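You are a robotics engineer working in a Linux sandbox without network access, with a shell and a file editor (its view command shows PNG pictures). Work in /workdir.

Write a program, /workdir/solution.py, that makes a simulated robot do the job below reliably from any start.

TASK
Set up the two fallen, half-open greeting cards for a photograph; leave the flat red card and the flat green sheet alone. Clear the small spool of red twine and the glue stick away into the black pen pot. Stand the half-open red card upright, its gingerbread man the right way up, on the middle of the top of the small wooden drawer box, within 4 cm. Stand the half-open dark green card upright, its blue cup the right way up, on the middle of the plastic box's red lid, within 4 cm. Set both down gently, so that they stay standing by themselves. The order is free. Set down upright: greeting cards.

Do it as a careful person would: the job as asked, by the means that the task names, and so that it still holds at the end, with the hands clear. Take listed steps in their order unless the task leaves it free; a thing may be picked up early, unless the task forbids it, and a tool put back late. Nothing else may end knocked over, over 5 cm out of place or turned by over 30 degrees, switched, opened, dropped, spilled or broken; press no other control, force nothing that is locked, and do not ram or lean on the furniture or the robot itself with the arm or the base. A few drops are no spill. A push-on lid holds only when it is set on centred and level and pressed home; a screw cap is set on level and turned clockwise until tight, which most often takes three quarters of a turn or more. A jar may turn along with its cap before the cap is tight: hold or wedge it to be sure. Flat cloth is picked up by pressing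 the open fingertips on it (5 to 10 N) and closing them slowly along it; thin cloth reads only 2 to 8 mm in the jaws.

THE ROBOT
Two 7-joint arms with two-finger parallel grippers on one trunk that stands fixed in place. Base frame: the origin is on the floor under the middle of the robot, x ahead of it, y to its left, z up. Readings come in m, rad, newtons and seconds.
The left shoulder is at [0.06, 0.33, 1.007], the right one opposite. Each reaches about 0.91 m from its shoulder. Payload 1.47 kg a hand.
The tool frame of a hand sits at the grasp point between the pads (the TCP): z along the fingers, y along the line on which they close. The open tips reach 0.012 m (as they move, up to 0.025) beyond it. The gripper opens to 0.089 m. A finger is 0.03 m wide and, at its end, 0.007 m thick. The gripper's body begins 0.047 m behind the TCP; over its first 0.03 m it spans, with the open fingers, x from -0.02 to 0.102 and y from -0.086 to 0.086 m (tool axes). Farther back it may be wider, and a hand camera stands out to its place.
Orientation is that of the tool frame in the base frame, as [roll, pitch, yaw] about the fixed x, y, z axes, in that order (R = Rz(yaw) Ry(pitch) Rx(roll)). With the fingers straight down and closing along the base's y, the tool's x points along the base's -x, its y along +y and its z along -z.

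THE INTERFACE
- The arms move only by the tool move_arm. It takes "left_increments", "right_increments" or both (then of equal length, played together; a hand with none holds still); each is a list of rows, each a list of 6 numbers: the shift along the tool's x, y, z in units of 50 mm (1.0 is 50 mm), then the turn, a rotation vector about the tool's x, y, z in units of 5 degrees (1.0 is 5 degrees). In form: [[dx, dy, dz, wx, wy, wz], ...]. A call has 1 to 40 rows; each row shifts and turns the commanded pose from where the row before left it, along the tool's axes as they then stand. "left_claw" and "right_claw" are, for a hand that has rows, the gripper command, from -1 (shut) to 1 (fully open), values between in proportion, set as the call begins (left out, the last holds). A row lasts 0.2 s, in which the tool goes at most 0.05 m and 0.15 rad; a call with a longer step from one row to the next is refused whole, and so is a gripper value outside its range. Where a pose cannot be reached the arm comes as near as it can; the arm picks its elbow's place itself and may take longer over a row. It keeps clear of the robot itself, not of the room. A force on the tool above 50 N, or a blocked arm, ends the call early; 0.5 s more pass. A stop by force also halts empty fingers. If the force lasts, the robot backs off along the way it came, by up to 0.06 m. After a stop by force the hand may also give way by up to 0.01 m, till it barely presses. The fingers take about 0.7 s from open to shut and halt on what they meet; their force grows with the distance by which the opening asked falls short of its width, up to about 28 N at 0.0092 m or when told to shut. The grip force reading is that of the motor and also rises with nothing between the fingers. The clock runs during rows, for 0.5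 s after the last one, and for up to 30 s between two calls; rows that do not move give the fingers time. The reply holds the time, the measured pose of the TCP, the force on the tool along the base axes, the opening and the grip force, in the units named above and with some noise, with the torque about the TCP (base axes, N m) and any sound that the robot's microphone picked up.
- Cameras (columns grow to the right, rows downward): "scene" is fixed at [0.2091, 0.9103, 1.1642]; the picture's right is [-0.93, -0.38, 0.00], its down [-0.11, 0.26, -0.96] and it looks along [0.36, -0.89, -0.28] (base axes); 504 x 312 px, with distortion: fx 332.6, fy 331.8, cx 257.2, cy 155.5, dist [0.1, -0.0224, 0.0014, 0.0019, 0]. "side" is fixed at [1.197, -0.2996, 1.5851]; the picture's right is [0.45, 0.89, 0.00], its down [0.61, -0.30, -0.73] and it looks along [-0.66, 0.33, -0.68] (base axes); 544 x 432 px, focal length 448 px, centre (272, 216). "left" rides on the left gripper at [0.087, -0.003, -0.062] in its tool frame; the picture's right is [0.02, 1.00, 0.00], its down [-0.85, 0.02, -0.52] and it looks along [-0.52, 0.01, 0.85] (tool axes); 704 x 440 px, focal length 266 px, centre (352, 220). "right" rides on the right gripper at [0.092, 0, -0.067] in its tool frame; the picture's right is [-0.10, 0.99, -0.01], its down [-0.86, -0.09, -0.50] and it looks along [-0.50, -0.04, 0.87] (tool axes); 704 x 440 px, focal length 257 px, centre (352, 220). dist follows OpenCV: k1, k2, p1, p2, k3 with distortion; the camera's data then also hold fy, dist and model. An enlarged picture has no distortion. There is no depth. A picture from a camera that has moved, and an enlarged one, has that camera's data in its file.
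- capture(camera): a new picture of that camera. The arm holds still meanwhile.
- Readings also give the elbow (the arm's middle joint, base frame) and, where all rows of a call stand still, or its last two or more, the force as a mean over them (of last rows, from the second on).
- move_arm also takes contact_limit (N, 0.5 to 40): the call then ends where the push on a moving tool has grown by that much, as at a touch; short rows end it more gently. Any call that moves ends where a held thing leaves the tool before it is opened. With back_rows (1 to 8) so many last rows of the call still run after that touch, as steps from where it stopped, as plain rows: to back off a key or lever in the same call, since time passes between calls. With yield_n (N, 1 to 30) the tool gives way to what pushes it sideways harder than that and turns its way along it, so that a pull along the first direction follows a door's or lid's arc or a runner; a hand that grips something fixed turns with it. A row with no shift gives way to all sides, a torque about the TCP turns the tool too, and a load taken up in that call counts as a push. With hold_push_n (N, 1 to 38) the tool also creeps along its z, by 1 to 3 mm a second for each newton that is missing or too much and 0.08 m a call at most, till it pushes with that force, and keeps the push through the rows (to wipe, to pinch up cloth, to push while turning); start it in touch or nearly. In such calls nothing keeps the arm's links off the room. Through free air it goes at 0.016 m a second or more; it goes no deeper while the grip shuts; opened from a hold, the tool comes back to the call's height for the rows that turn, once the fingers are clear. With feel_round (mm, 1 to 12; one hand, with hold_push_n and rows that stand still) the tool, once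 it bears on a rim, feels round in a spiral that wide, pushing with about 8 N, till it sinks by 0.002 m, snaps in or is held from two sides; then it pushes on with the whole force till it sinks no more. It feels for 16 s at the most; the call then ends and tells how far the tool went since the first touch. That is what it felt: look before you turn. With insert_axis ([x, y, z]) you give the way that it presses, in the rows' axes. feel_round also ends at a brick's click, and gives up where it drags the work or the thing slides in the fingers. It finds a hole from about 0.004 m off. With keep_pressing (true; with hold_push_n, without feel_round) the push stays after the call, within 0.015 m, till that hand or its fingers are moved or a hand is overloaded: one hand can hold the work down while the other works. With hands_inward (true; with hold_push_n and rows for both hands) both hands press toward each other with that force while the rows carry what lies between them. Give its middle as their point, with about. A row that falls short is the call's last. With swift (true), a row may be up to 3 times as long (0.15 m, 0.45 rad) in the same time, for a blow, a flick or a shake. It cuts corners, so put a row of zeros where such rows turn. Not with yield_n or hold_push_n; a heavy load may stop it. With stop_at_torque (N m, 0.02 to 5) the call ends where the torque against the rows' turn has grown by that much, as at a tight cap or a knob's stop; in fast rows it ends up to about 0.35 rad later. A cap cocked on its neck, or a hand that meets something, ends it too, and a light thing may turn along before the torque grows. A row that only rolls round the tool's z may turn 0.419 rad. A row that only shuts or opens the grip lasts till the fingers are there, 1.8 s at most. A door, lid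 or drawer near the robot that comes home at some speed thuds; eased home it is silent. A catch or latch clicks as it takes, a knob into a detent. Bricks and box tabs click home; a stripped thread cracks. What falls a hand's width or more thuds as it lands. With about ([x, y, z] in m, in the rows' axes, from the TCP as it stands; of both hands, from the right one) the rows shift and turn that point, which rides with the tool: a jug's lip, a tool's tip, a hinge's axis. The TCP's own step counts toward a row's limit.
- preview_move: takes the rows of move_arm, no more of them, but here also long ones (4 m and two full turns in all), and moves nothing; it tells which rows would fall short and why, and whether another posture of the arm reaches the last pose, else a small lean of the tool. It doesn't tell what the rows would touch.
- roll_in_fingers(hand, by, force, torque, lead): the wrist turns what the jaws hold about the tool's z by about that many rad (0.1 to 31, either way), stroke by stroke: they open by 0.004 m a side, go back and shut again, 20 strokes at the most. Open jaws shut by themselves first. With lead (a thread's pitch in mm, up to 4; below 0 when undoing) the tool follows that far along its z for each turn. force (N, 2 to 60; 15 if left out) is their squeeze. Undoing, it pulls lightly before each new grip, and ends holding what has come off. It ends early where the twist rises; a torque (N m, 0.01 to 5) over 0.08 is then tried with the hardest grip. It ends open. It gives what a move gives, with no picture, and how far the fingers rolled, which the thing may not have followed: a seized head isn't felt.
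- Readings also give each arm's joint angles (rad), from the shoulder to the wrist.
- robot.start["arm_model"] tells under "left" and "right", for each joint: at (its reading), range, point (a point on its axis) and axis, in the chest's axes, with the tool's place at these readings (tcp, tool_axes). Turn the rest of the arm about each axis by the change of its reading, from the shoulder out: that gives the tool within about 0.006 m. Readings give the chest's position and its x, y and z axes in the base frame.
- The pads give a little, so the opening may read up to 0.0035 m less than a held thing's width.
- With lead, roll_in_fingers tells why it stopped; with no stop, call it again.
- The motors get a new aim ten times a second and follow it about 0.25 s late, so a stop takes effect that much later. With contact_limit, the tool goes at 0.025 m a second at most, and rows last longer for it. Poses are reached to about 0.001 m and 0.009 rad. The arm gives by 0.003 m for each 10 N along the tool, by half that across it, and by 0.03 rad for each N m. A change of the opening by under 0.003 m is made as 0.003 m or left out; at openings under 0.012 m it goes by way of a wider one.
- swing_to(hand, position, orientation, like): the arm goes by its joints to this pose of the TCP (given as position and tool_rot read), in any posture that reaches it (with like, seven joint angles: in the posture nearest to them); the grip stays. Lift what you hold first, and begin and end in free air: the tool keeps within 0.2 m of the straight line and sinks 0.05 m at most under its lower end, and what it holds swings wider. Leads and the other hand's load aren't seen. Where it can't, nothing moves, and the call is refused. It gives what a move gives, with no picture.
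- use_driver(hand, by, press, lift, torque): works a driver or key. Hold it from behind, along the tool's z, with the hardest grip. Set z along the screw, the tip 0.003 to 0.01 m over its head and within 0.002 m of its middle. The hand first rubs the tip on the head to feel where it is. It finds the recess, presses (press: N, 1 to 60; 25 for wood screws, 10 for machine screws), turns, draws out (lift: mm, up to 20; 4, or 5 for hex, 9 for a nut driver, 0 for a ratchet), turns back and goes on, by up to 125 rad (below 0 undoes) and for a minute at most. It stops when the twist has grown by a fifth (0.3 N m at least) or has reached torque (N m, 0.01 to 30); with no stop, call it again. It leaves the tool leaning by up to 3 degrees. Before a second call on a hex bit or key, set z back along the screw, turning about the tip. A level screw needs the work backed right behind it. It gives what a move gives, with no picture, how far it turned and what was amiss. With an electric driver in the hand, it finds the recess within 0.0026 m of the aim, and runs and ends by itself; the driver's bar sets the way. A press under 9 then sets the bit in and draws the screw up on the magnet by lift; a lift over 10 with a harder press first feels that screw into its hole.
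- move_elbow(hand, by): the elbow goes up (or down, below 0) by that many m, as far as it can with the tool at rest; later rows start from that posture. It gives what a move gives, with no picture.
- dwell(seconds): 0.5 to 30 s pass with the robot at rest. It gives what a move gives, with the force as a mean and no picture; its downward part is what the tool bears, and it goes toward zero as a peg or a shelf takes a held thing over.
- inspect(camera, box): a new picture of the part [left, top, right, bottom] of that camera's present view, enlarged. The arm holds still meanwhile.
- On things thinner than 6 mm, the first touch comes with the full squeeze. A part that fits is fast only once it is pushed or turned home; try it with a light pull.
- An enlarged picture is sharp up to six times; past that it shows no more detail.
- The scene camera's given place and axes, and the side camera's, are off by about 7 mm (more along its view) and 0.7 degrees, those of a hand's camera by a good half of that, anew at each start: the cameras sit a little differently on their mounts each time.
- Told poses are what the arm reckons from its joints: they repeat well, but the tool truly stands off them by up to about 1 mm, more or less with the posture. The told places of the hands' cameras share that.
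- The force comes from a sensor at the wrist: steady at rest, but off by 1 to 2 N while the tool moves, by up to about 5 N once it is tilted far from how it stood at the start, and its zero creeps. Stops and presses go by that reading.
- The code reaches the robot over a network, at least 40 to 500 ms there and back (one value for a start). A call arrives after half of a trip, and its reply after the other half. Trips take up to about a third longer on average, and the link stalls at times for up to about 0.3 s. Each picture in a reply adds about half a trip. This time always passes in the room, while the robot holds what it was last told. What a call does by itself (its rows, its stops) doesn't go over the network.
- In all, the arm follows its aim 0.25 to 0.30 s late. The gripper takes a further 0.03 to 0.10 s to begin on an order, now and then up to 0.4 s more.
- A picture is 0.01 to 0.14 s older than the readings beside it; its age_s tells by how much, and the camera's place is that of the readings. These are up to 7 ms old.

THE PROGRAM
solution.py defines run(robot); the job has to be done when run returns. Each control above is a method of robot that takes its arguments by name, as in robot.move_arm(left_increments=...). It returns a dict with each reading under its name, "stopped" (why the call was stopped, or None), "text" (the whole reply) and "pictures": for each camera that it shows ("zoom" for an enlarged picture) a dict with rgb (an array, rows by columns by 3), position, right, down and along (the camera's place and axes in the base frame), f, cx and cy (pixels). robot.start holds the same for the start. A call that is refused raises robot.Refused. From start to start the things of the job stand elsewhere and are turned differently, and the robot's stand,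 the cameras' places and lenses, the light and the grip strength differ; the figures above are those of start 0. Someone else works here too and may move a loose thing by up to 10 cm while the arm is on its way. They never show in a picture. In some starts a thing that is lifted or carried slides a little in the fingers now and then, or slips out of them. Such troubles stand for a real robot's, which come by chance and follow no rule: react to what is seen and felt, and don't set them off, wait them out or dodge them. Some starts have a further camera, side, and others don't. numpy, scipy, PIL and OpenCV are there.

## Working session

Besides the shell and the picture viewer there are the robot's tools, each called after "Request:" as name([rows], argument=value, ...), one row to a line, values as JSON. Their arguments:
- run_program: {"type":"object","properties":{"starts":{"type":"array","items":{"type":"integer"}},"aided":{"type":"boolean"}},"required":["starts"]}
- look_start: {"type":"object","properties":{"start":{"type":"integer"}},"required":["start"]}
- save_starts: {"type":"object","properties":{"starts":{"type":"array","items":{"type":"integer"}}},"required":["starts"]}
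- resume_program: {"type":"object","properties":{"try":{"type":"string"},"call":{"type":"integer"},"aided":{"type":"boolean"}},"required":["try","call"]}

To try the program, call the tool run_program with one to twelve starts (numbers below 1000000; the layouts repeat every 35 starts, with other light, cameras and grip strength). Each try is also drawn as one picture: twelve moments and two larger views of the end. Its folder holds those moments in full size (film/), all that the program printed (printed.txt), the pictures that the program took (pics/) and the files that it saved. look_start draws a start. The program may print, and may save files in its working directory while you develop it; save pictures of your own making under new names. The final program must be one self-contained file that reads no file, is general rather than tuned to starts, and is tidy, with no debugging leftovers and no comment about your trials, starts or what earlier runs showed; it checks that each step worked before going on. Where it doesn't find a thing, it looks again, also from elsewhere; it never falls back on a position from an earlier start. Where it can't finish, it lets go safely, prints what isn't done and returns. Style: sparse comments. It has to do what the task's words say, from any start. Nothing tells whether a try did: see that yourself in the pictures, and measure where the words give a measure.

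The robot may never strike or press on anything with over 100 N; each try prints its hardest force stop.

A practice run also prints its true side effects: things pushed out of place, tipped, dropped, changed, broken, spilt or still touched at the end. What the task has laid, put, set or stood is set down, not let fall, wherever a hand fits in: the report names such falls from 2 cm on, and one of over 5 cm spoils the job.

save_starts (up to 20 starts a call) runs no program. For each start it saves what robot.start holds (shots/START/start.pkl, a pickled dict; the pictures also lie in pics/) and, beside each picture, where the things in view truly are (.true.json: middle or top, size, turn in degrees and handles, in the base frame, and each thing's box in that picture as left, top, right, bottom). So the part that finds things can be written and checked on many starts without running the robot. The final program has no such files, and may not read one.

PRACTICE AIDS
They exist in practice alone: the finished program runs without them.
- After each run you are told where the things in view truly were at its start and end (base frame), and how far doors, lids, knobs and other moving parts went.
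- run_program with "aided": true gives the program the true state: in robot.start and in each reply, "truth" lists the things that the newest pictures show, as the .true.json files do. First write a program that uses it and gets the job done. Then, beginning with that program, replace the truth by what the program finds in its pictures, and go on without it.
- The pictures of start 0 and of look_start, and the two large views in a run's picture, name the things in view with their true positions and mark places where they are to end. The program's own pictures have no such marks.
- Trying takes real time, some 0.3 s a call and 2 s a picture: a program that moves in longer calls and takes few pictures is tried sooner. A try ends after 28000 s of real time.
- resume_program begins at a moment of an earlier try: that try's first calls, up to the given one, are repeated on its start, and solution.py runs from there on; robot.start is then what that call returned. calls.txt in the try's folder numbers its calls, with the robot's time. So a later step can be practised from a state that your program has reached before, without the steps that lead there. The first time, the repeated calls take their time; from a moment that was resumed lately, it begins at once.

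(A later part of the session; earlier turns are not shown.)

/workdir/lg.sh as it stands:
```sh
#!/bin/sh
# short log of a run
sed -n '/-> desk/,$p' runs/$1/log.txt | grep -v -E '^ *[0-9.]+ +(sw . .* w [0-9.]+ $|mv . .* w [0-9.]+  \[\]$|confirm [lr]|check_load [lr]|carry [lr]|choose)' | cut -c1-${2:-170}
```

```bash
cd /workdir && cat src/h_track.py src/d_shape.py
```

```text
# ---------------------------------------------------------------- keeping track of things

DESK = np.array([(0.0, -0.95), (1.0, 0.95)])
# The left camera's place, aim and picture-down heading for an overview; the right one mirrors them.
OVERVIEW = (((0.32, 0.50, 1.28), (0.42, 0.54), -170), ((0.62, 0.32, 1.25), (0.66, 0.28), 110),
            ((0.68, 0.02, 1.24), (0.68, 0.02), 150), ((0.36, 0.04, 1.22), (0.60, 0.04), 160),
            ((0.44, 0.46, 1.20), (0.62, 0.22), -150), ((0.44, 0.18, 1.26), (0.52, 0.22), 60))
# The least score that bears out a known thing, and a newly found one: a flat sheet looks much like a card.
CONVINCING = {"lid": 0.3, "green card": 0.33, "red card": 0.33, "drawer box": 0.28, "pen pot": 0.23,
              "glue stick": 0.32, "spool": 0.27}
CONVINCING_ANEW = {**CONVINCING, "green card": 0.42, "red card": 0.42, "drawer box": 0.22}


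class Misplaced(Trouble):
    """A thing is not where it was thought to be."""

    def __init__(self, name):
        super().__init__(f"the {name} isn't where it should be")
        self.name = name


class Tracker(Planner):
    def __init__(self, robot):
        super().__init__(robot)
        self.trusted = set()  # things that a second look has just found unmoved

    def overview(self, sway=0):
        views = []
        for hand, mirror in zip(HANDS, np.array([(1, 1, 1), (1, -1, 1)])):
            cameras = []
            for eye, aim, down in OVERVIEW:
                eye = (eye + 0.05 * sway * heading(2.4 * len(cameras))) * mirror
                along = np.array([*aim, 0.76]) * mirror - eye
                cameras.append(pose(eye, axes(along, np.cross(heading(np.radians(down)) * mirror, along))))
            for q in self.arms[hand].postures(np.array(cameras) @ np.linalg.inv(self.arms[hand].mount), 1)[1]:
                with suppress(Trouble):
                    self.bring(hand, q)
                    views.append(self.look(hand))
        if not views:
            raise Trouble("no view of the desk")
        return views

    def note(self, thing):
        before = self.things.get(thing.name)
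        self.trusted.discard(thing.name)
        if before and np.linalg.norm(thing.centre - before.centre) < 0.006:
            self.trusted.add(thing.name)
        elif before and thing.name == "pen pot":
            for inner in self.contents():
                inner.T = shifted(inner.T, thing.centre - before.centre)
        self.things[thing.name] = thing

    def spot(self, name, views, area, floor, any_way=False, doubt=0.002):
        """Likely poses of a thing that rests on this floor, whose height is in some doubt."""
        others, rests, small = self.besides(name), SHAPES[name].rests, name in SMALL
        if name == "pen pot" or any_way and floor == self.desk:  # it may be on a mat
            floor, doubt = floor + 0.004, max(doubt, 0.006)
        found = []
        for guess in guesses(name, views, others, area, floor, rests if any_way else rests[:1], 8 if small else 5):
            play = (0.02, 0.02, doubt, *[2 * self.tilt_play(guess)] * 2, 0.3)
            thing = fit(guess, views, others, play, floor, reaches=NARROW if small else WIDE)
            thing.score *= np.exp(-0.5 * ((thing.hull[:, 2].min() - floor) / (0.008 + 1.2 * doubt)) ** 4)
            found.append(thing)
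        return found

    def spot_leaning(self, name, views, area):
        others, play = self.besides(name), (0.01, 0.01, 0.01, 0.2, 0.2, 0.2)
        return [fit(Thing(name, T), views, others, play, reaches=WIDE)
                for guess in leaning_guesses(name, views, others, area, self.desk) for T in (guess.T, guess.T @ FLIP)]

    def in_pot(self, thing):
        return thing.name in SMALL and "pen pot" in self.things and self.things["pen pot"].distance(thing.centre) < 0

    def tilt_play(self, thing):
        return 0.1 if thing.name in CARDS or self.in_pot(thing) or abs(thing.T[2, 2]) < 0.9 else 0.007

    def refit(self, thing, views):
        """The thing near its believed pose; a card is turned over if its picture shows on the other leaf."""
        others, play = self.besides(thing.name), (0.01, 0.01, 0.003, *[self.tilt_play(thing)] * 2, 0.2)
        seen = fit(thing, views, others, play)
        if thing.name in CARDS:
            seen = likeliest([seen, fit(thing, views, others, play, reaches=WIDE)])
            seen = likeliest([seen, fit(Thing(thing.name, seen.T @ FLIP), views, others, play)], 1.3)
        return seen

    def examine(self, thing, *rivals):
        """Take the thing's pose from two new, close pictures. Gives them if they bear it out."""
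        views = self.look_round(thing, slope=0.12 if self.in_pot(thing) else 0.6)
        seen = likeliest([self.refit(guess, views) for guess in (thing, *rivals)], 1.07)
        if seen.score < CONVINCING_ANEW[thing.name]:
            return []
        self.note(seen)
        return views

    def choose(self, name, found):
        """Take the first of the likely poses that a closer look bears out; else the thing counts as lost."""
        found = [thing for thing in found if thing.score > 0.3 * CONVINCING[name]]
        found.sort(key=lambda thing: -thing.score)
        for _ in range(3):
            near = [thing for thing in found if np.linalg.norm(thing.centre - found[0].centre) < 0.03]
            found = [thing for thing in found if thing not in near]
            with suppress(Trouble):
                if near and (views := self.examine(*near[:4])):
                    return views
        self.things.pop(name, None)
        return []

    def search(self, name, views, area, found=()):
        """Look for a thing at rest in any way, on the desk or on what stands there."""
        found = [*found, *self.spot(name, views, area, self.desk, True)]
        if name in CARDS:
            found += self.spot_leaning(name, views, area)
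        for base in self.besides():
            low, high = np.maximum(area[0], base.hull[:, :2].min(0)), np.minimum(area[1], base.hull[:, :2].max(0))
            if name in GOALS and base.name in SUPPORTS and (high - low > 0.02).all():
                for level in [SUPPORTS[base.name]] + [POT_HEIGHT] * (base.name == "pen pot"):
                    found += self.spot(name, views, (low, high), base.T[2, 3] + level, True)
        return self.choose(name, found)

    def get_bearings(self):
        """Find the cameras' colour casts and offsets, the desk and the things."""
        views = self.overview()
        self.casts = {hand: colour_cast([view for view in views if view.hand == hand] or views) for hand in HANDS}
        for view in views:
            view.cast = self.casts[view.hand]
        self.desk = desk_height(views, DESK)
        for doubt, names in ((0.01, [name for name in SHAPES if name not in SMALL]), (0.002, SHAPES)):
            self.things = {}
            for name in names:
                best = likeliest(self.spot(name, views, DESK, self.desk, doubt=doubt))
                if best and best.score > 0.6 * CONVINCING[name]:
                    self.things[name] = best
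            if not self.things:
                raise Trouble("nothing is seen on the desk")
            calibrate(self.besides(), views, self.offsets)
            self.desk = np.median([thing.hull[:, 2].min() for thing in self.besides("pen pot") or self.besides()])
        close = []
        for name in SHAPES:
            close += self.choose(name, self.spot(name, views, DESK, self.desk)) or self.search(name, views, DESK)
        calibrate(self.besides(), views + close, self.offsets, reaches=(0.004, 0.003, 0.003))
        self.trusted.clear()

    def locate(self, ghost):
        """Look for a thing round the place where it was last known to be."""
        views = self.look_round(ghost, count=3, distance=0.4, whole=True)
        self.search(ghost.name, views, ghost.centre[:2] + np.array([[-0.16], [0.16]]), [self.refit(ghost, views)])

    def review(self, thing):
        """Look how a thing stands now, and for it if it isn't there."""
        inside = self.contents()
        if thing.name in SUPPORTS or not self.examine(thing):
            self.locate(thing)
        if thing in inside:  # deep in the pot it may be out of sight
            self.things.setdefault(thing.name, thing)
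        if thing.name == "pen pot":
            for inner in inside:
                self.review(inner)

    def look_over(self):
        """Look at the cards and what things were put on or in, and closer at any that seems out of place."""
        views = self.overview()
        for thing in self.besides(*SMALL):
            if self.refit(thing, views).score < 0.7 * CONVINCING[thing.name]:
                self.review(thing)

    def sees(self, hand, name):
        """One picture from where the hand is, to correct a thing's place a little."""
        thing, view = self.things[name], self.look(hand, self.things[name])
        others = self.besides(name) + ([self.held(hand)] if hand in self.loads else [])
        seen = fit(thing, [view], others, (0.006, 0.006, 0.0005, 0.005, 0.005, 0.08))
        if seen.support > CONVINCING[name] and np.abs(seen.hull - thing.hull).max() < 0.009:
            self.things[name] = seen
        return self.things[name] is seen

    def sees_past_load(self, hand, name):
        if hand not in self.loads:
            return False
        here = self.commanded[hand]
        path = glide(here, shifted(here, 0.09 * unit(-here[:3, 0] * (1, 1, 0))), 4)
        (track,), (strain,) = self.arms[hand].follow(self.joints(hand)[None], path[None])
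        if np.isinf(strain) or self.free_room(hand, track).min() < 0.02:
            return False
        self.move(hand, path[-1:])
        seen = self.sees(hand, name)
        self.move(hand, [here])
        return seen

    def confirm(self, hand, name):
        if not (self.sees(hand, name) or self.sees_past_load(hand, name) or name in self.trusted):
            raise Misplaced(name)

    def holds(self, hand):
        return self.width(hand) > max(0.0003, THICKNESS[self.loads[hand].name] - 0.008)

    def check_load(self, hand):
        """See that the hand still holds its load, and how it sits in the fingers now."""
        name, tool = self.loads[hand].name, self.tool(hand)
        if name in SMALL and not self.holds(hand):
            raise Misplaced(name)
        views, frame = [self.look(hand, self.held(hand))], tool[:3, :3]
        if name in SMALL:
            seen = fit(self.held(hand), views, [], (0.004, 0.0005, 0.006, 0.005, 0.1, 0.005), frame=frame)
        else:
            seen = likeliest([fit(Thing(name, tool @ pose(R=turn(swing * Y)) @ self.loads[hand].T), views, [],
                                  (0.012, 0.001, 0.012, 0.02, 0.15, 0.02), frame=frame, reaches=WIDE)
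                              for swing in (0, 0.12, -0.12, 0.25, -0.25, 0.4, -0.4)], 1.07)
        if seen.support > 0.9 * CONVINCING[name]:
            self.loads[hand] = Thing(name, np.linalg.inv(tool) @ seen.T)
        elif not self.holds(hand):
            raise Misplaced(name)


# ---------------------------------------------------------------- the things' shapes

LEAF, CARD_HEIGHT, HALF_OPEN = 0.105, 0.148, np.radians(16)
SPOOL_RADIUS, SPOOL_HEIGHT, STICK_RADIUS, STICK_HEIGHT = 0.016, 0.032, 0.0123, 0.097
POT_RADIUS, POT_BORE, POT_HEIGHT, POT_FLOOR = 0.0404, 0.037, 0.098, 0.004
LID_TOP, LID_FLOOR, BOX_TOP = 0.068, 0.064, 0.128
CARDS, SMALL = ("red card", "green card"), ("glue stick", "spool")
FLIP = pose(CARD_HEIGHT * Z, turn(np.pi * X))  # a card's front and back swapped, and so its top and bottom


def edge_rows(points, along, first, second, crease):
    """Rows of edge samples: point, direction, the two faces' normals, and whether it shows between them."""
    points = np.asarray(points, float)
    parts = [np.broadcast_to(v, points.shape) for v in (points, along, first, second)]
    return np.column_stack([*parts, np.full(len(points), crease)])


def line(a, b, first, second, crease, step=0.008):
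    count = max(2, round(np.linalg.norm(b - a) / step))
    return edge_rows(a + (b - a) * (np.arange(count)[:, None] + 0.5) / count, unit(b - a), first, second, crease)


def ring(core, radius, z):
    """Points and outward normals round a rectangle of half sides `core`, grown by `radius`."""
    points, normals = [], []
    corners = np.array([(1, 1, 0), (-1, 1, 0), (-1, -1, 0), (1, -1, 0)]) * (*core, 0)
    for k, corner in enumerate(corners):
        arc = heading((k + (np.arange(6) + 0.5) / 6) * np.pi / 2)[:6 * (radius > 0)]
        side = corners[(k + 1) % 4] - corner
        count = round(np.linalg.norm(side) / 0.01)
        points += [corner] * len(arc) + [corner + side * (j + 0.5) / count for j in range(count)]
        normals += [*arc] + [heading((k + 1) * np.pi / 2)] * count
    return np.array(points) + radius * np.array(normals) + z * Z, np.array(normals)


def loft(core, profile):
    """The level edges of a convex body with this profile of (radius, height, crease), from the bottom up."""
    steps = np.diff(np.array(profile)[:, :2], axis=0)
    faces = [(0, -1), *unit(steps[:, ::-1] * (1, -1)), (0, 1)]
    out = []
    for (radius, z, crease), below, above in zip(profile, faces, faces[1:]):
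        p, n = ring(core, radius, z)
        out.append(edge_rows(p, np.cross(Z, n), below[0] * n + below[1] * Z, above[0] * n + above[1] * Z, crease))
    return np.vstack(out)


def barrel(radius, low, high):
    """The upright outline of a cylinder."""
    angles = np.arange(24) * np.pi / 12
    return np.vstack([line(radius * heading(a) + low * Z, radius * heading(a) + high * Z,
                           heading(a - np.pi / 24), heading(a + np.pi / 24), 0, 0.004) for a in angles])


def band(inner, outer, low, high):
    inside = loft((0, 0), [(inner, low, 0), (inner, high, 0)])
    inside[:, [6, 7, 9, 10]] *= -1
    return np.vstack([inside, loft((0, 0), [(outer, low, 0), (outer, high, 0)])])


def patch(origin, a, b, counts):
    return np.array([origin + a * (i + 0.5) / counts[0] + b * (j + 0.5) / counts[1]
                     for i in range(counts[0]) for j in range(counts[1])])


def circle(radius, z):
    return ring((0, 0), radius, z)[0][::2]


def coat(colour, points, weight=1.0, facing=(0, 0, 0), least=-0.15):
    """Points that show a colour (a weight below 0: that don't) to an eye that they face at least so much."""
    return colour, points, weight, np.broadcast_to(facing, points.shape), least


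class Shape:
    """rests: how it can lie still; turns: its symmetry about z (0: round); tint: its colour against others."""

    def __init__(self, outline, hull, skin, rests=(np.eye(3),), turns=1, tint=None):
        self.outline, self.hull, self.skin, self.rests, self.turns, self.tint = outline, hull, skin, rests, turns, tint
        low, high = hull.min(0), hull.max(0)
        self.centre, self.half = (low + high) / 2, (high - low) / 2
        self.solids, self.body = [(pose(self.centre), self.half, turns == 0)], hull


def leaf(side):
    """Direction from the fold and outward normal of the front (-1) or back (1) leaf. The card's z is its up."""
    along = heading(side * HALF_OPEN)
    return along, side * np.cross(Z, along)


def other_leaf(points, sight):
    """How far from points on one leaf their lines of sight cross the other leaf; 0 where they don't."""
    along = heading(-np.sign(points[:, 1]) * HALF_OPEN)
    normal = np.cross(Z, along)
    way = -(points * normal).sum(1) / ((sight * normal).sum(1) + 1e-9)
    hit = points + way[:, None] * sight
    return way * (np.abs(2 * (hit * along).sum(1) - LEAF) < LEAF) * (np.abs(2 * hit[:, 2] - CARD_HEIGHT) < CARD_HEIGHT)


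def card_shape(colour, tint):
    top, outline, skin, solids = CARD_HEIGHT * Z, [], [], []
    for side in (-1, 1):
        along, normal = leaf(side)
        end = LEAF * along
        outline += [line(a, b, 0.01 * out + normal, 0.01 * out - normal, 0)
                    for a, b, out in ((0 * Z, end, -Z), (top, top + end, Z), (end, end + top, along))]
        skin.append(patch(0 * Z, end, top, (5, 6)))
        solids.append((pose((end + top) / 2, axes(Z, along)), np.array([LEAF, 0.001, CARD_HEIGHT]) / 2, False))
    outline.append(line(0 * Z, top, leaf(-1)[1], leaf(1)[1], 0))
    hull = np.array([p + z for p in (0 * Z, LEAF * leaf(-1)[0], LEAF * leaf(1)[0]) for z in (0 * Z, top)])
    (along, front), plain, middle = leaf(-1), np.vstack(skin), np.array([LEAF, CARD_HEIGHT]) / 2
    border, panel = ((ring(middle - inset, 0, 0)[0][::2, :2] + middle) @ [along, Z] for inset in (0.003, 0.013))
    coats = [coat(colour, np.vstack([plain, border]), 1, [-front] * len(plain) + [front] * len(border)),
             coat(colour, panel, -1.2, front, 0.25)]
    lying = np.array([along, -Z, -front])
    rests = lying, lying @ FLIP[:3, :3], np.eye(3), turn(np.pi / 2 * Y)
    shape = Shape(np.vstack(outline), hull, coats, rests, tint=tint)
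    shape.solids, shape.body = solids, np.vstack([hull, shape.outline[::3, :3], plain])
    return shape


def round_shape(radius, height, outline, skin, **more):
    hull = np.vstack([ring((0, 0), radius, z)[0] for z in (0, height)])
    shape = Shape(np.vstack(outline), hull, skin, turns=0, **more)
    rings = [circle(radius, z) for z in np.linspace(0, height, round(height / 0.016) + 1)]
    shape.body = np.vstack([0 * Z, height * Z, circle(radius / 2, 0)[::2], circle(radius / 2, height)[::2], *rings])
    return shape


def make_shapes():
    redder, greener, darker = np.array([0.7, -0.7, 0]), np.array([-0.7, 0.7, 0]), np.full(3, -0.58)
    either = np.eye(3), turn(np.pi / 2 * Y)
    core = 0.055, 0.019
    lid = Shape(loft(core, [(0.0296, 0.051, 0), (0.0296, 0.065, 0), (0.028, 0.0675, 0)]),
                np.vstack([ring(core, 0.03, z)[0] for z in (0, LID_TOP)]),
                [coat("red", patch(np.array([-0.075, -0.04, LID_FLOOR]), 0.15 * X, 0.08 * Y, (7, 4)))],
                turns=2, tint=redder)
    a, b = core = 0.1417, 0.0672
    corners = [np.array([x, y, 0]) for x in (-a, a) for y in (-b, b)]
    box = Shape(np.vstack([loft(core, [(0, 0, 0), (0, BOX_TOP, 1)])]
                          + [line(c, c + BOX_TOP * Z, np.sign(c) * X, np.sign(c) * Y, 0) for c in corners]),
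                np.array([c + z * Z for c in corners for z in (0, BOX_TOP)]),
                [coat("wood", patch(corners[0] + BOX_TOP * Z, 2 * a * X, 2 * b * Y, (8, 4)))], turns=2)
    box.solids.append((pose(0.055 * Z), np.array([0.105, b + 0.022, 0.045]), False))  # the knobs
    pot = round_shape(POT_RADIUS, POT_HEIGHT, [band(POT_BORE, POT_RADIUS, 0.0915, POT_HEIGHT),
                                               loft((0, 0), [(0.0398, 0, 0), (0.0398, 0.009, 0)])],
                      [coat("dark", circle(0.03, POT_FLOOR)), coat("dark", circle(0.055, POT_FLOOR), -0.5)],
                      tint=darker)
    r, h = SPOOL_RADIUS, SPOOL_HEIGHT
    twine = np.vstack([circle(0.013, z) for z in (0.009, 0.016)])
    ends = np.vstack([circle(0.008, z)[::2] for z in (0, h)])
    seams = [edge_rows(p, np.cross(Z, n), n, n, 1) for p, n in (ring((0, 0), 0.015, z) for z in (0.003, h - 0.003))]
    spool = round_shape(r, h, [loft((0, 0), [(r, 0, 1), (r, h, 1)]), barrel(0.014, 0.006, 0.016), *seams],
                        [coat("red", twine, 1.5, unit(twine * (1, 1, 0)), 0.35), coat("red", circle(0.03, h / 2), -1),
                         coat("wood", ends, 0.8, unit((ends - h / 2) * Z), 0.35)], rests=either)
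    r, h = STICK_RADIUS, STICK_HEIGHT
    stick = round_shape(r, h, [loft((0, 0), [(r, 0, 0), (r, 0.059, 1), (r, 0.0943, 0), (0.011, 0.0963, 0)]),
                               barrel(r, 0.015, 0.09)],
                        [coat("grey", np.vstack([circle(0.004, z) for z in (0.05, 0.075, 0.088, 0.093)])),
                         coat("grey", np.vstack([circle(0.028, z) for z in (0.07, 0.088)]), -0.6)], rests=either)
    return {"lid": lid, "green card": card_shape("green", greener), "red card": card_shape("red", redder),
            "drawer box": box, "pen pot": pot, "glue stick": stick, "spool": spool}


SHAPES = make_shapes()


class Thing:
    def __init__(self, name, T):
        self.name, self.shape, self.T = name, SHAPES[name], np.array(T)
        self.support = self.score = 0.0  # how well pictures bore out its outline, and outline and colours together

    @property
    def hull(self):
        return place(self.T, self.shape.hull)

    @property
    def centre(self):
        return place(self.T, self.shape.centre[None])[0]

    def nudge(self, step):
        R, centre = turn(step[3:]), self.centre
        self.T = pose(centre + step[:3] - R @ centre, R) @ self.T

    def step_to(self, other):
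        return np.r_[other.centre - self.centre, turn_of(other.T[:3, :3] @ self.T[:3, :3].T)]

    def distance(self, points):
        return np.min([solid_distance(points, self.T @ T, half, rounded) for T, half, rounded in self.shape.solids], 0)
```

```bash
cd /workdir && for r in 1051 1054; do ./lg.sh 033_start$r 210 | grep -B8 -A22 "touched something" | head -50; echo ------; done
```

```text
 253.6   fit red card [52, 53] 0.60/0.60 step [-0.3, -3.1, 0.3] [0.3, -0.3, 1.1]
 253.6   fit red card [52, 53] 0.60/0.60 step [-0.3, -3.0, 0.4] [0.3, -0.3, 1.1]
 253.6   fit red card [52, 53] 0.60/0.21 step [0.0, -0.0, 0.1] [-0.0, -0.0, 0.0]
 253.6 plan green card
 253.6  -> right 1.2 tilt 62 steeper 0 cpu 1.5
 253.6 take green card
 261.4   fit green card [54] 0.76/0.76 step [-0.3, 3.4, 0.0] [-0.0, -0.0, 0.2]
 261.4    mv r 14  4 [448.9, -526.0, 834.3] F [2.2, -0.5, -0.3] w 0.0238 stopped in row 14 (right hand): the force on the tool changed by as much as was asked; the commanded pose now lies on the row's line, as 
 266.2 take TROUBLE the hand touched something on its way to the green card
 268.3 review green card
 272.4   fit green card [55, 56] 0.03/0.00 step [-1.5, -11.1, -3.5] [0.2, 0.4, -2.1]
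 272.4   fit green card [55, 56] 0.04/0.01 step [-0.9, -11.0, -3.5] [0.2, 0.5, -2.1]
 272.4   fit green card [55, 56] 0.04/0.00 step [0.1, -0.1, -0.0] [0.0, 0.1, -0.5]
 272.4 locate green card
 279.0   fit green card [57, 58, 59] 0.03/0.01 step [1.9, -10.7, -1.7] [0.1, 0.2, -0.7]
 279.0   fit green card [57, 58, 59] 0.03/0.01 step [2.2, -10.9, -1.8] [0.2, 0.3, -1.2]
 279.0   fit green card [57, 58, 59] 0.03/0.00 step [0.2, -0.3, -0.0] [0.1, 0.1, -0.7]
 279.0 search green card
 279.0   fit green card [57, 58, 59] 0.57/0.57 step [1.1, 0.6, 0.9] [2.5, 0.9, -0.6]
 279.0   fit green card [57, 58, 59] 0.57/0.23 step [1.1, 0.6, 0.9] [2.5, 0.9, -0.6]
 279.0   fit green card [57, 58, 59] 0.28/0.13 step [0.3, 3.3, 2.9] [-0.6, 0.5, -0.3]
 279.0   fit green card [57, 58, 59] 0.28/0.28 step [0.3, 3.3, 2.9] [-0.6, 0.5, -0.3]
 279.0   fit green card [57, 58, 59] 0.18/0.18 step [0.3, 2.5, 2.0] [-2.6, -0.2, -1.5]
 279.0   fit green card [57, 58, 59] 0.18/0.10 step [0.3, 2.5, 2.0] [-2.6, -0.2, -1.5]
 279.0   fit green card [57, 58, 59] 0.16/0.08 step [0.2, -0.9, -6.2] [0.6, 1.4, -0.8]
 279.0   fit green card [57, 58, 59] 0.16/0.16 step [0.2, -0.9, -6.2] [0.6, 1.4, -0.8]
 279.0   fit green card [57, 58, 59] 0.18/0.09 step [-2.3, 4.9, 0.4] [0.3, 1.9, -6.4]
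 279.0   fit green card [57, 58, 59] 0.18/0.18 step [-2.3, 4.9, 0.4] [0.3, 1.9, -6.4]
 279.0   fit green card [57, 58, 59] 0.10/0.10 step [0.6, -1.8, 1.1] [-2.9, -1.4, 1.3]
 279.0   fit green card [57, 58, 59] 0.10/0.05 step [0.6, -1.8, 1.1] [-2.9, -1.4, 1.3]
 279.0   fit green card [57, 58, 59] 0.11/0.07 step [-0.1, -0.1, 2.2] [-4.0, 0.2, -1.0]
------
 315.2   fit red card [55, 56] 0.75/0.75 step [0.6, -1.2, -0.2] [0.4, -0.1, 0.4]
 315.2   fit red card [55, 56] 0.76/0.76 step [0.6, -1.1, -0.3] [0.4, -0.1, 0.4]
 315.2   fit red card [55, 56] 0.76/0.32 step [0.0, -0.0, -0.0] [0.0, 0.0, 0.0]
 315.2 plan green card
 315.2  -> right 1.5 tilt 62 steeper 0 cpu 1.4
 315.2 take green card
 324.6   fit green card [57] 0.73/0.73 step [-0.3, -0.1, -0.0] [0.0, -0.0, 0.2]
 324.6    mv r 15  4 [518.7, -448.0, 837.6] F [0.2, -0.6, 0.3] w 0.0237 stopped in row 15 (right hand): the force on the tool changed by as much as was asked; the commanded pose now lies on the row's line, as f
 329.4 take TROUBLE the hand touched something on its way to the green card
 330.9 review green card
 336.5   fit green card [58, 59] 0.06/0.02 step [2.0, -10.3, 0.1] [0.4, -0.1, 0.9]
 336.5   fit green card [58, 59] 0.05/0.02 step [0.2, -7.8, -0.2] [2.6, 0.6, 0.9]
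 336.5   fit green card [58, 59] 0.06/0.01 step [-2.8, -0.6, -1.7] [-0.2, -0.3, 0.2]
 336.5 locate green card
 347.5   fit green card [60, 61, 62] 0.03/0.01 step [6.6, -8.2, -1.7] [-0.1, -0.2, 0.8]
 347.5   fit green card [60, 61, 62] 0.03/0.01 step [6.6, -8.2, -1.7] [-0.1, -0.2, 0.8]
 347.5   fit green card [60, 61, 62] 0.03/0.01 step [-10.3, -5.2, -0.0] [0.0, -0.0, 0.3]
 347.5 search green card
 347.5   fit green card [60, 61, 62] 0.44/0.44 step [-0.2, 0.2, -1.8] [0.1, 0.1, -0.2]
 347.5   fit green card [60, 61, 62] 0.44/0.18 step [-0.2, 0.2, -1.8] [0.1, 0.1, -0.2]
 347.5   fit green card [60, 61, 62] 0.44/0.18 step [2.8, 0.3, -10.0] [11.7, 5.7, 4.0]
 347.5   fit green card [60, 61, 62] 0.44/0.44 step [2.8, 0.3, -10.0] [11.7, 5.7, 4.0]
 347.5   fit green card [60, 61, 62] 0.14/0.08 step [0.0, -1.6, -0.9] [0.2, 0.4, 1.9]
 347.5   fit green card [60, 61, 62] 0.16/0.16 step [1.1, -6.0, 1.4] [-0.2, 0.2, -1.0]
 347.5   fit green card [60, 61, 62] 0.11/0.06 step [-1.6, 1.1, 1.9] [-1.5, -0.1, -0.9]
 347.5   fit green card [60, 61, 62] 0.11/0.11 step [-1.6, 1.1, 1.9] [-1.5, -0.1, -0.9]
 347.5   fit green card [60, 61, 62] 0.15/0.08 step [-1.2, 1.1, -1.7] [0.6, 1.0, -0.2]
 347.5   fit green card [60, 61, 62] 0.15/0.15 step [-1.2, 1.1, -1.7] [0.6, 1.0, -0.2]
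 347.5   fit green card [60, 61, 62] 0.10/0.06 step [-0.8, -1.0, 0.8] [-2.5, -0.9, 0.3]
 347.5   fit green card [60, 61, 62] 0.10/0.10 step [-0.8, -1.0, 0.8] [-2.5, -0.9, 0.3]
 347.5   fit green card [60, 61, 62] 0.43/0.43 step [-9.9, 20.3, -5.0] [-5.6, -2.7, -2.2]
------
```

```bash
cd /workdir && cat src/*.py > solution.py && python -c "import solution; print('ok')" && awk 'length>120' solution.py | wc -l && wc -l solution.py && grep -n -i -E "open\(|pickle|truth|debug|trial|TODO|imwrite|\.save" solution.py; cp solution.py final_v2.py; cat src/b_arm.py src/f_move.py
```

```text
ok
0
1661 solution.py


# ---------------------------------------------------------------- the arms

FULL_OPEN = 0.0888
STRAIGHT_ELBOW = 0.55
FINGERS = 32  # the first balls of the hand's shape


def linkage(width):
    return np.arcsin((width / 2 - 0.009) / 0.055)


def tip_reach(width):
    return 0.055 * np.cos(linkage(width)) - 0.0297


def hand_balls(width, camera):
    """The hand's shape in the tool frame, as rows of x, y, z, radius."""
    h, tip, knuckle = width / 2, tip_reach(width), linkage(width) + 0.46
    side = [(x, h + 0.0035, tip - z, 0.0035) for x in (-0.0115, 0, 0.0115) for z in (0.0035, 0.018, 0.034)]
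    side += [(x, h + 0.008, tip - z, 0.004) for x in (-0.004, 0.004) for z in (0.009, 0.03)]
    side += [(x, h + 0.011, tip - 0.046, 0.008) for x in (-0.007, 0.007)] + [(0, h + 0.026, tip - 0.061, 0.008)]
    back = [(0, 0.035 + 0.05 * np.sin(knuckle), 0.05 * np.cos(knuckle) - 0.091, 0.008),
            (0.014, 0.042, -0.058, 0.011), (-0.014, 0.042, -0.058, 0.011), (0, 0.026, -0.074, 0.027),
            (0, 0.018, -0.1, 0.034), (0, 0.008, -0.135, 0.04)]
    mirror = np.array([1, -1, 1, 1])
    body = [(0, 0, -0.175, 0.041), (0, 0, -0.22, 0.045), (0, 0, -0.25, 0.045), (-0.04, 0, -0.104, 0.03),
            (*(camera + (0.011, 0, -0.017)), 0.025), (0.068, 0, -0.112, 0.012)]
    return np.vstack([side, side * mirror, back, back * mirror, body])


class Arm:
    """Kinematics and shape of one arm; everything works on stacks of postures."""

    def __init__(self, hand, start):
        model, A = start["arm_model"][hand], np.array(start["chest axes"], float)
        chest = np.array(start["chest position"], float)
        self.at = np.array(model["at"], float)
        self.low, self.high = np.array(model["range"], float).T
        self.low[3] = STRAIGHT_ELBOW
        self.point, self.axis = np.array(model["point"]) @ A + chest, unit(np.array(model["axis"]) @ A)
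        self.tool = pose(np.array(model["tcp"]) @ A + chest, turn(turn_of((np.array(model["tool_axes"]) @ A).T)))
        self.cross = np.array([np.cross(np.eye(3), a) for a in self.axis])
        self.shoulder = self.point[0]
        self.mount = np.linalg.inv(tool_pose(start, hand)) @ camera_pose(start["pictures"][hand])

    def forward(self, q):
        d = q - self.at
        sin, cos = np.sin(d)[..., None, None], 1 - np.cos(d)[..., None, None]
        R, t = np.broadcast_to(np.eye(3), (*d.shape[:-1], 3, 3)), 0
        points, spins = np.empty((2, *d.shape, 3))
        for j, K in enumerate(self.cross):
            points[..., j, :], spins[..., j, :] = R @ self.point[j] + t, R @ self.axis[j]
            R = R @ (np.eye(3) + sin[..., j, :, :] * K + cos[..., j, :, :] * (K @ K))
            t = points[..., j, :] - R @ self.point[j]
        T = np.zeros((*d.shape[:-1], 4, 4))
        T[..., :3, :3], T[..., :3, 3], T[..., 3, 3] = R, t, 1
        return T @ self.tool, points, spins

    def solve(self, goal, q, rounds):
        """Least joint motion toward the goal, as the robot's own control does it."""
        for k in range(rounds + 1):
            T, points, spins = self.forward(q)
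            error = np.hstack([goal[..., :3, 3] - T[:, :3, 3],
                               0.3 * turn_of(goal[..., :3, :3] @ T[:, :3, :3].transpose(0, 2, 1))])
            if k < rounds:
                J = np.concatenate([np.cross(spins, T[:, None, :3, 3] - points), 0.3 * spins], 2)
                dq = (J @ np.linalg.solve(J.transpose(0, 2, 1) @ J + 1e-4 * np.eye(6), error[..., None]))[..., 0]
                q = np.clip(q + dq / np.maximum(1, np.abs(dq).max(1) / 0.4)[:, None], self.low, self.high)
        return q, np.linalg.norm(error, axis=1)

    def strain(self, q):
        room = np.minimum(q - self.low, self.high - q)
        room[..., 3] *= 2
        return (np.maximum(0, 0.6 - room) ** 2).sum(-1) * 6 + 0.3 * q[..., 2] ** 2 + np.minimum(q[..., 1] + 0.5, 0) ** 2

    def postures(self, goals, keep=4):
        """A few different good postures for each goal: the goals' numbers and the postures."""
        seeds = np.array([(-a, 0.2, a, 1.6, b, 1.3, c) for a in (-0.7, 0, 0.7) for b in (-1.3, 0, 1.3)
                          for c in (-2, 0, 2)])
        out = goals[:, :3, 3] - 0.2 * goals[:, :3, 2] - self.shoulder
        q = np.tile(seeds, (len(goals), 1, 1))
        q[..., 0] += (self.axis[0, 2] * np.arctan2(out[:, 1], out[:, 0]))[:, None]
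        q, error = self.solve(np.repeat(goals, len(seeds), 0), q.reshape(-1, 7), 22)
        inside = np.minimum(q - self.low, self.high - q).min(1) > 0.03
        cost = np.where((error < 1e-3) & inside, self.strain(q), np.inf).reshape(len(goals), -1)
        index, found = [], []
        for i, (qs, costs) in enumerate(zip(q.reshape(len(goals), -1, 7), cost)):
            taken = []
            for k in np.argsort(costs):
                if costs[k] < 4 and len(taken) < keep and all(np.abs(qs[k] - t).max() > 0.45 for t in taken):
                    taken.append(qs[k])
            index += [i] * len(taken)
            found += taken
        return np.array(index, int), np.array(found).reshape(-1, 7)

    def follow(self, q, paths):
        """The postures along each tool path, and the worst strain (infinite where it can't be followed)."""
        track, cost = np.zeros((*paths.shape[:2], 7)), np.zeros(len(q))
        q = np.array(q, float)
        for k in range(paths.shape[1]):
            live = np.isfinite(cost)
            if not live.any():
                break
            new, error = self.solve(paths[live, k], q[live], 3)
            bad = (error > 0.002) | (np.minimum(new - self.low, self.high - new).min(1) < 0.02)
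            cost[live] = np.where(bad, np.inf, np.maximum(cost[live], self.strain(new)))
            q[live] = new
            track[:, k] = q
        return track, cost

    def balls(self, q, width):
        """Centres and radii: the hand first, then the forearm, then the upper arm."""
        T, points, _ = self.forward(q)
        hand = hand_balls(width, self.mount[:3, 3])
        shoulder, elbow, wrist = (points[..., j, None, :] for j in (0, 3, 4))
        t = np.linspace(0, 1, 5)[:, None]
        centres = np.concatenate([place(T, hand[:, :3]), wrist + (elbow - wrist) * t,
                                  elbow + (shoulder - elbow) * t[1:]], -2)
        return centres, np.r_[hand[:, 3], 0.055, 0.06, 0.065, 0.07, 0.075, [0.07] * 4]


def tool_pose(state, hand):
    return pose(state[hand + "_position"], Rotation.from_euler("xyz", state[hand + "_tool_rot"]).as_matrix())


def camera_pose(picture):
    R = np.column_stack([picture["right"], picture["down"], picture["along"]])
    return pose(picture["position"], turn(turn_of(R)))


# ---------------------------------------------------------------- moving and looking

PARK = np.array([-0.9, -0.5, 0, 2.0, 0, 1.6, 0])
TRAVEL_ROOM = 0.03


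class Mover:
    """The robot, and what it knows of its surroundings. A load is a Thing placed in the tool frame."""

    def __init__(self, robot):
        self.robot, self.state = robot, robot.start
        self.arms = {hand: Arm(hand, robot.start) for hand in HANDS}
        self.offsets, self.casts = dict.fromkeys(HANDS, np.eye(4)), dict.fromkeys(HANDS, 0)
        self.commanded = {hand: self.tool(hand) for hand in HANDS}
        self.things, self.loads, self.desk = {}, {}, 0.8
        self.failed = []  # tool poses at which something went wrong
        self.fallen = set()  # things that slipped out and haven't been set down since

    def tool(self, hand):
        return tool_pose(self.state, hand)

    def joints(self, hand):
        return np.array(self.state[hand + "_joint angles"], float)

    def width(self, hand):
        return float(np.clip(self.state[hand + "_width"], 0, FULL_OPEN))

    def besides(self, *names):
        return [thing for thing in self.things.values() if thing.name not in names]

    def held(self, hand):
        return Thing(self.loads[hand].name, self.tool(hand) @ self.loads[hand].T)

    def room(self, points, radii, things):
        gaps = np.min([points[..., 2] - self.desk] + [thing.distance(points) for thing in things], 0)
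        return (gaps - radii).min(-1)

    def hand_room(self, hand, tools, width, things):
        balls = hand_balls(width, self.arms[hand].mount[:3, 3])
        return self.room(place(tools, balls[:, :3]), balls[:, 3] + 0.004 * (np.arange(len(balls)) >= FINGERS), things)

    def load_room(self, tools, load, things):
        points = place(tools @ load.T, load.shape.body)
        return np.min([np.ones(points.shape[:-1])] + [thing.distance(points) for thing in things], 0).min(-1)

    def arm_room(self, hand, q, things):
        """Room left around the arm: to the things, the robot itself, and whatever hangs high over the desk."""
        arm, other = self.arms[hand], HANDS[hand == "left"]
        centres, radii = arm.balls(q, FULL_OPEN)
        centres, radii = centres[..., FINGERS - 1:, :], radii[FINGERS - 1:]
        out = np.linalg.norm((centres - arm.shoulder)[..., :2], axis=-1)
        gaps = [np.hypot(centres[..., 0] - arm.shoulder[0] + 0.17, centres[..., 1]) - 0.035,
                np.maximum(self.desk + 0.66 - centres[..., 2], 0.62 - out)]
        for side in HANDS:
            post = solid_distance(centres, pose(self.arms[side].shoulder - 0.12 * Z), (0.065, 0.065, 0.18), True)
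            gaps.append(post + (np.arange(len(radii)) >= len(radii) - 4 if side == hand else -0.045))
        near, sizes = self.arms[other].balls(self.joints(other), FULL_OPEN)
        gaps += [np.linalg.norm(centres - p, axis=-1) - r - 0.03 for p, r in zip(near[-15:], sizes[-15:])]
        return np.minimum((np.min(gaps, 0) - radii).min(-1), self.room(centres[..., -9:, :], radii[-9:] + 0.01, things))

    def free_room(self, hand, q):
        tools, things = self.arms[hand].forward(q)[0], self.besides()
        room = np.minimum(self.hand_room(hand, tools, self.width(hand), things), self.arm_room(hand, q, things) + 0.02)
        if hand in self.loads:
            low = place(tools @ self.loads[hand].T, self.loads[hand].shape.hull)[..., 2].min(-1) - self.desk
            room = np.min([room, low - 0.02, self.load_room(tools, self.loads[hand], things)], 0)
        return room

    def rows(self, hand, goals, step):
        rows, at = [], self.commanded[hand]
        for goal in goals:
            length, angle = gap(at, goal)
            for T in glide(at, goal, int(max(length / step, angle / min(0.1, 4 * step))) + 1):
                change, at = np.linalg.inv(at) @ T, T
                rows.append(np.r_[change[:3, 3] / 0.05, turn_of(change[:3, :3]) / np.radians(5)].tolist())
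        return rows

    def rehearse(self, hand, tool, goals):
        """Ask the robot whether it can follow this path, which leads by the pose `tool`."""
        reply = self.robot.preview_move(**{hand + "_increments": self.rows(hand, goals, 0.04)[:40]})
        if "fall short" in reply["text"]:
            self.failed.append(tool)
            raise Trouble(f"the {hand} arm can't follow its path")

    def move(self, hand, goals, step=0.025, touch=None):
        """Straight moves of the tool. True if they ended at a touch."""
        rows, at = self.rows(hand, goals, step), goals[-1]
        for k in range(0, len(rows), 40):
            more = {"contact_limit": touch} if touch else {}
            self.state = self.robot.move_arm(**{hand + "_increments": rows[k:k + 40]}, **more)
            self.commanded[hand] = self.tool(hand)
            if self.state["stopped"]:
                if touch and "as was asked" in self.state["stopped"]:
                    return True
                raise Trouble(f"the {hand} arm stopped: {self.state['stopped']}")
        length, angle = gap(self.tool(hand), at)
        if length > 0.006 or angle > 0.05:
            raise Trouble(f"the {hand} arm fell short")
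        self.commanded[hand] = at
        return False

    def grip(self, hand, width):
        claw = float(np.clip(2 * width / FULL_OPEN - 1, -1, 1))
        self.state = self.robot.move_arm(**{hand + "_increments": [[0.0] * 6] * 5, hand + "_claw": claw})

    def raised(self, hand, q):
        arm = self.arms[hand]
        T = arm.forward(q)[0]
        return arm.solve(shifted(T, 0.13 * Z + 0.12 * (arm.shoulder - T[:3, 3]) * (1, 1, 0)), q[None], 12)[0][0]

    def eased(self, hand, q):
        """A posture near this one with more room round it, and with the hand no lower."""
        arm = self.arms[hand]
        ends = np.clip(q + np.random.default_rng(0).normal(0, 0.25, (150, 7)), arm.low + 0.1, arm.high - 0.1)
        rooms = self.free_room(hand, q + (ends - q) * np.array([0.15, 0.35, 0.6, 1])[:, None, None])
        sink = arm.forward(q)[0][2, 3] - arm.forward(ends)[0][:, 2, 3]
        return ends[np.argmax(3 * rooms.min(0) + rooms[-1] - 2 * np.maximum(0, sink))]

    def route_room(self, hand, route):
        """The least room on a way by joints; a way that the robot might not take as it is counts as tight."""
        rooms = []
        for a, b in zip(route, route[1:]):
            t = np.linspace(0, 1, 8 + int(14 * np.abs(b - a).max()))[:, None]
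            q = a + (b - a) * t
            p = self.arms[hand].forward(q)[0][:, :3, 3]
            stray = np.linalg.norm(p - p[0] - (p[-1] - p[0]) * t, axis=1).max()
            sink = min(p[0, 2], p[-1, 2]) - p[:, 2].min()
            rooms += [self.free_room(hand, q).min(), TRAVEL_ROOM + 0.1 * min(0.18 - stray, 3 * (0.04 - sink))]
        return min(rooms)

    def detours(self, hand, start, goal):
        lifted, above = self.raised(hand, start), self.raised(hand, goal)
        return ([], [self.raised(hand, (start + goal) / 2)], [lifted], [above], [lifted, above],
                [lifted, self.raised(hand, (lifted + above) / 2), above],
                [lifted, self.raised(hand, lifted), self.raised(hand, above), above], [lifted, PARK, above], [PARK])

    def routes(self, hand, start, goal):
        """Ways to try, the simplest first; the last ones leave and enter a tight place by a roomier one."""
        yield from ([*vias, goal] for vias in self.detours(hand, start, goal))
        first, last = self.eased(hand, start), self.eased(hand, goal)
        yield from ([first, *vias, last, goal] for vias in self.detours(hand, first, last))
        for aside in np.random.default_rng(0).normal(0, 0.5, (30, 7)):
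            yield [first, self.eased(hand, (first + last) / 2 + aside), last, goal]

    def route(self, hand, goal):
        """Postures that lead to this one round everything that is known, or None."""
        start = self.joints(hand)
        enough = min(TRAVEL_ROOM, self.free_room(hand, np.array([start, goal])).min() - 0.003)
        best, most = None, min(enough, 0.01)
        for route in self.routes(hand, start, goal):
            room = self.route_room(hand, [start, *route])
            if room >= most:
                best, most = route, room
            if room >= enough:
                break
        return best

    def swing(self, hand, q, splits=3):
        T = self.arms[hand].forward(q)[0]
        try:
            self.state = self.robot.swing_to(hand=hand, position=T[:3, 3].tolist(), like=q.tolist(),
                                             orientation=Rotation.from_matrix(T[:3, :3]).as_euler("xyz").tolist())
        except self.robot.Refused as refusal:
            if not splits:
                raise Trouble(f"the {hand} arm can't swing there: {refusal}") from None
            self.swing(hand, (self.joints(hand) + q) / 2, splits - 1)
            self.swing(hand, q, splits - 1)
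        self.commanded[hand] = self.tool(hand)
        if self.state["stopped"]:
            raise Trouble(f"the {hand} arm stopped: {self.state['stopped']}")

    def travel(self, hand, goal):
        if np.abs(goal - self.joints(hand)).max() < 0.06:
            return
        route = self.route(hand, goal)
        if route is None:
            raise Trouble(f"no free way for the {hand} arm")
        for q in route:
            self.swing(hand, q)
            if q is goal:
                break

    def bring(self, hand, goal):
        self.travel(HANDS[hand == "left"], PARK)
        self.travel(hand, goal)

    def look(self, hand, thing=None):
        """A picture from this hand, enlarged round the thing if one is given."""
        picture = self.robot.start["pictures"][hand]
        size = np.array(picture["rgb"].shape[1::-1])
        low, high = np.zeros(2), size
        if thing is not None:
            camera = self.tool(hand) @ self.arms[hand].mount
            points = (thing.hull - camera[:3, 3]) @ camera[:3, :3]
            depth = np.maximum(points[:, 2:], 0.02)
            pixels = np.clip(points[:, :2] / depth * picture["f"] + (picture["cx"], picture["cy"]), 0, size)
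            span = size * np.clip(((np.ptp(pixels, axis=0) + 0.04 * picture["f"] / depth.mean()) / size).max(), 0.18, 1)
            low = np.clip((pixels.min(0) + pixels.max(0) - span) / 2, 0, size - span)
            high = low + span
        zoom = self.robot.inspect(camera=hand, box=[int(round(v)) for v in (*low, *high)])["pictures"]["zoom"]
        view = View(zoom, hand, self.tool(hand), self.width(hand))
        view.T, view.cast = view.told @ self.offsets[hand], self.casts[hand]
        return view

    def aims(self, hand, eyes, targets, downs):
        """Tool poses that put the camera at the eyes, with the targets a little above the picture's middle."""
        cameras = [pose(eye, axes(target - eye, np.cross(down, target - eye)) @ turn(-0.15 * X))
                   for eye, target, down in zip(eyes, targets, downs)]
        return np.array(cameras) @ np.linalg.inv(self.arms[hand].mount)

    def look_round(self, thing, count=2, slope=0.6, distance=0.36, whole=False, start_with=()):
        """Pictures of a thing from several directions that nothing known blocks; slope: their lean from upright."""
        target, others = thing.centre, self.besides(thing.name, "pen pot")
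        hands = [hand for hand in HANDS if hand not in self.loads]
        hand = min(hands, key=lambda h: np.linalg.norm(target - self.arms[h].shoulder))
        self.travel(HANDS[hand == "left"], PARK)
        arm, ways, eyes, downs = self.arms[hand], [], [], []
        back = unit((arm.shoulder - target) * (1, 1, 0))
        for lean in (slope, slope + 0.3):
            for way in np.sin(lean) * heading(np.arange(10) * np.pi / 5) + np.cos(lean) * Z:
                for reach in (distance, distance + 0.14):
                    for down in (back, turn(1.1 * Z) @ back, turn(-1.1 * Z) @ back):
                        ways.append(way), eyes.append(target + reach * way), downs.append(down - 0.5 * Z)
        ways, eyes = np.array(ways), np.array(eyes)
        index, q = arm.postures(self.aims(hand, eyes, [target] * len(eyes), downs), 1)
        sights = target + (eyes[index, None] - target) * np.linspace(0.04, 0.7, 30)[:, None]
        hidden = np.min([np.ones(len(q))] + [other.distance(sights).min(1) for other in others], 0)
        cost = (arm.strain(q) + 5 * np.linalg.norm(eyes[index] - target, axis=1) - 2 * ways[index, 2]
                + 2 * ramp(hidden, 0.025, 0.005) + 100 * (self.free_room(hand, q) < 0.05))
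        views = list(start_with)
        while len(views) < count and len(q):
            alike = sum(4 * ramp(ways[index] @ unit(view.eye - target), np.cos(1.5 * slope), 1) for view in views)
            k = np.argmin(cost + alike + 0.2 * np.abs(q - self.joints(hand)).max(1))
            if cost[k] > 50:
                break
            cost[k] += 100
            try:
                self.travel(hand, q[k])
            except Trouble:
                continue
            views.append(self.look(hand, None if whole else thing))
        if not views:
            raise Trouble(f"no view of the {thing.name}")
        return views
```

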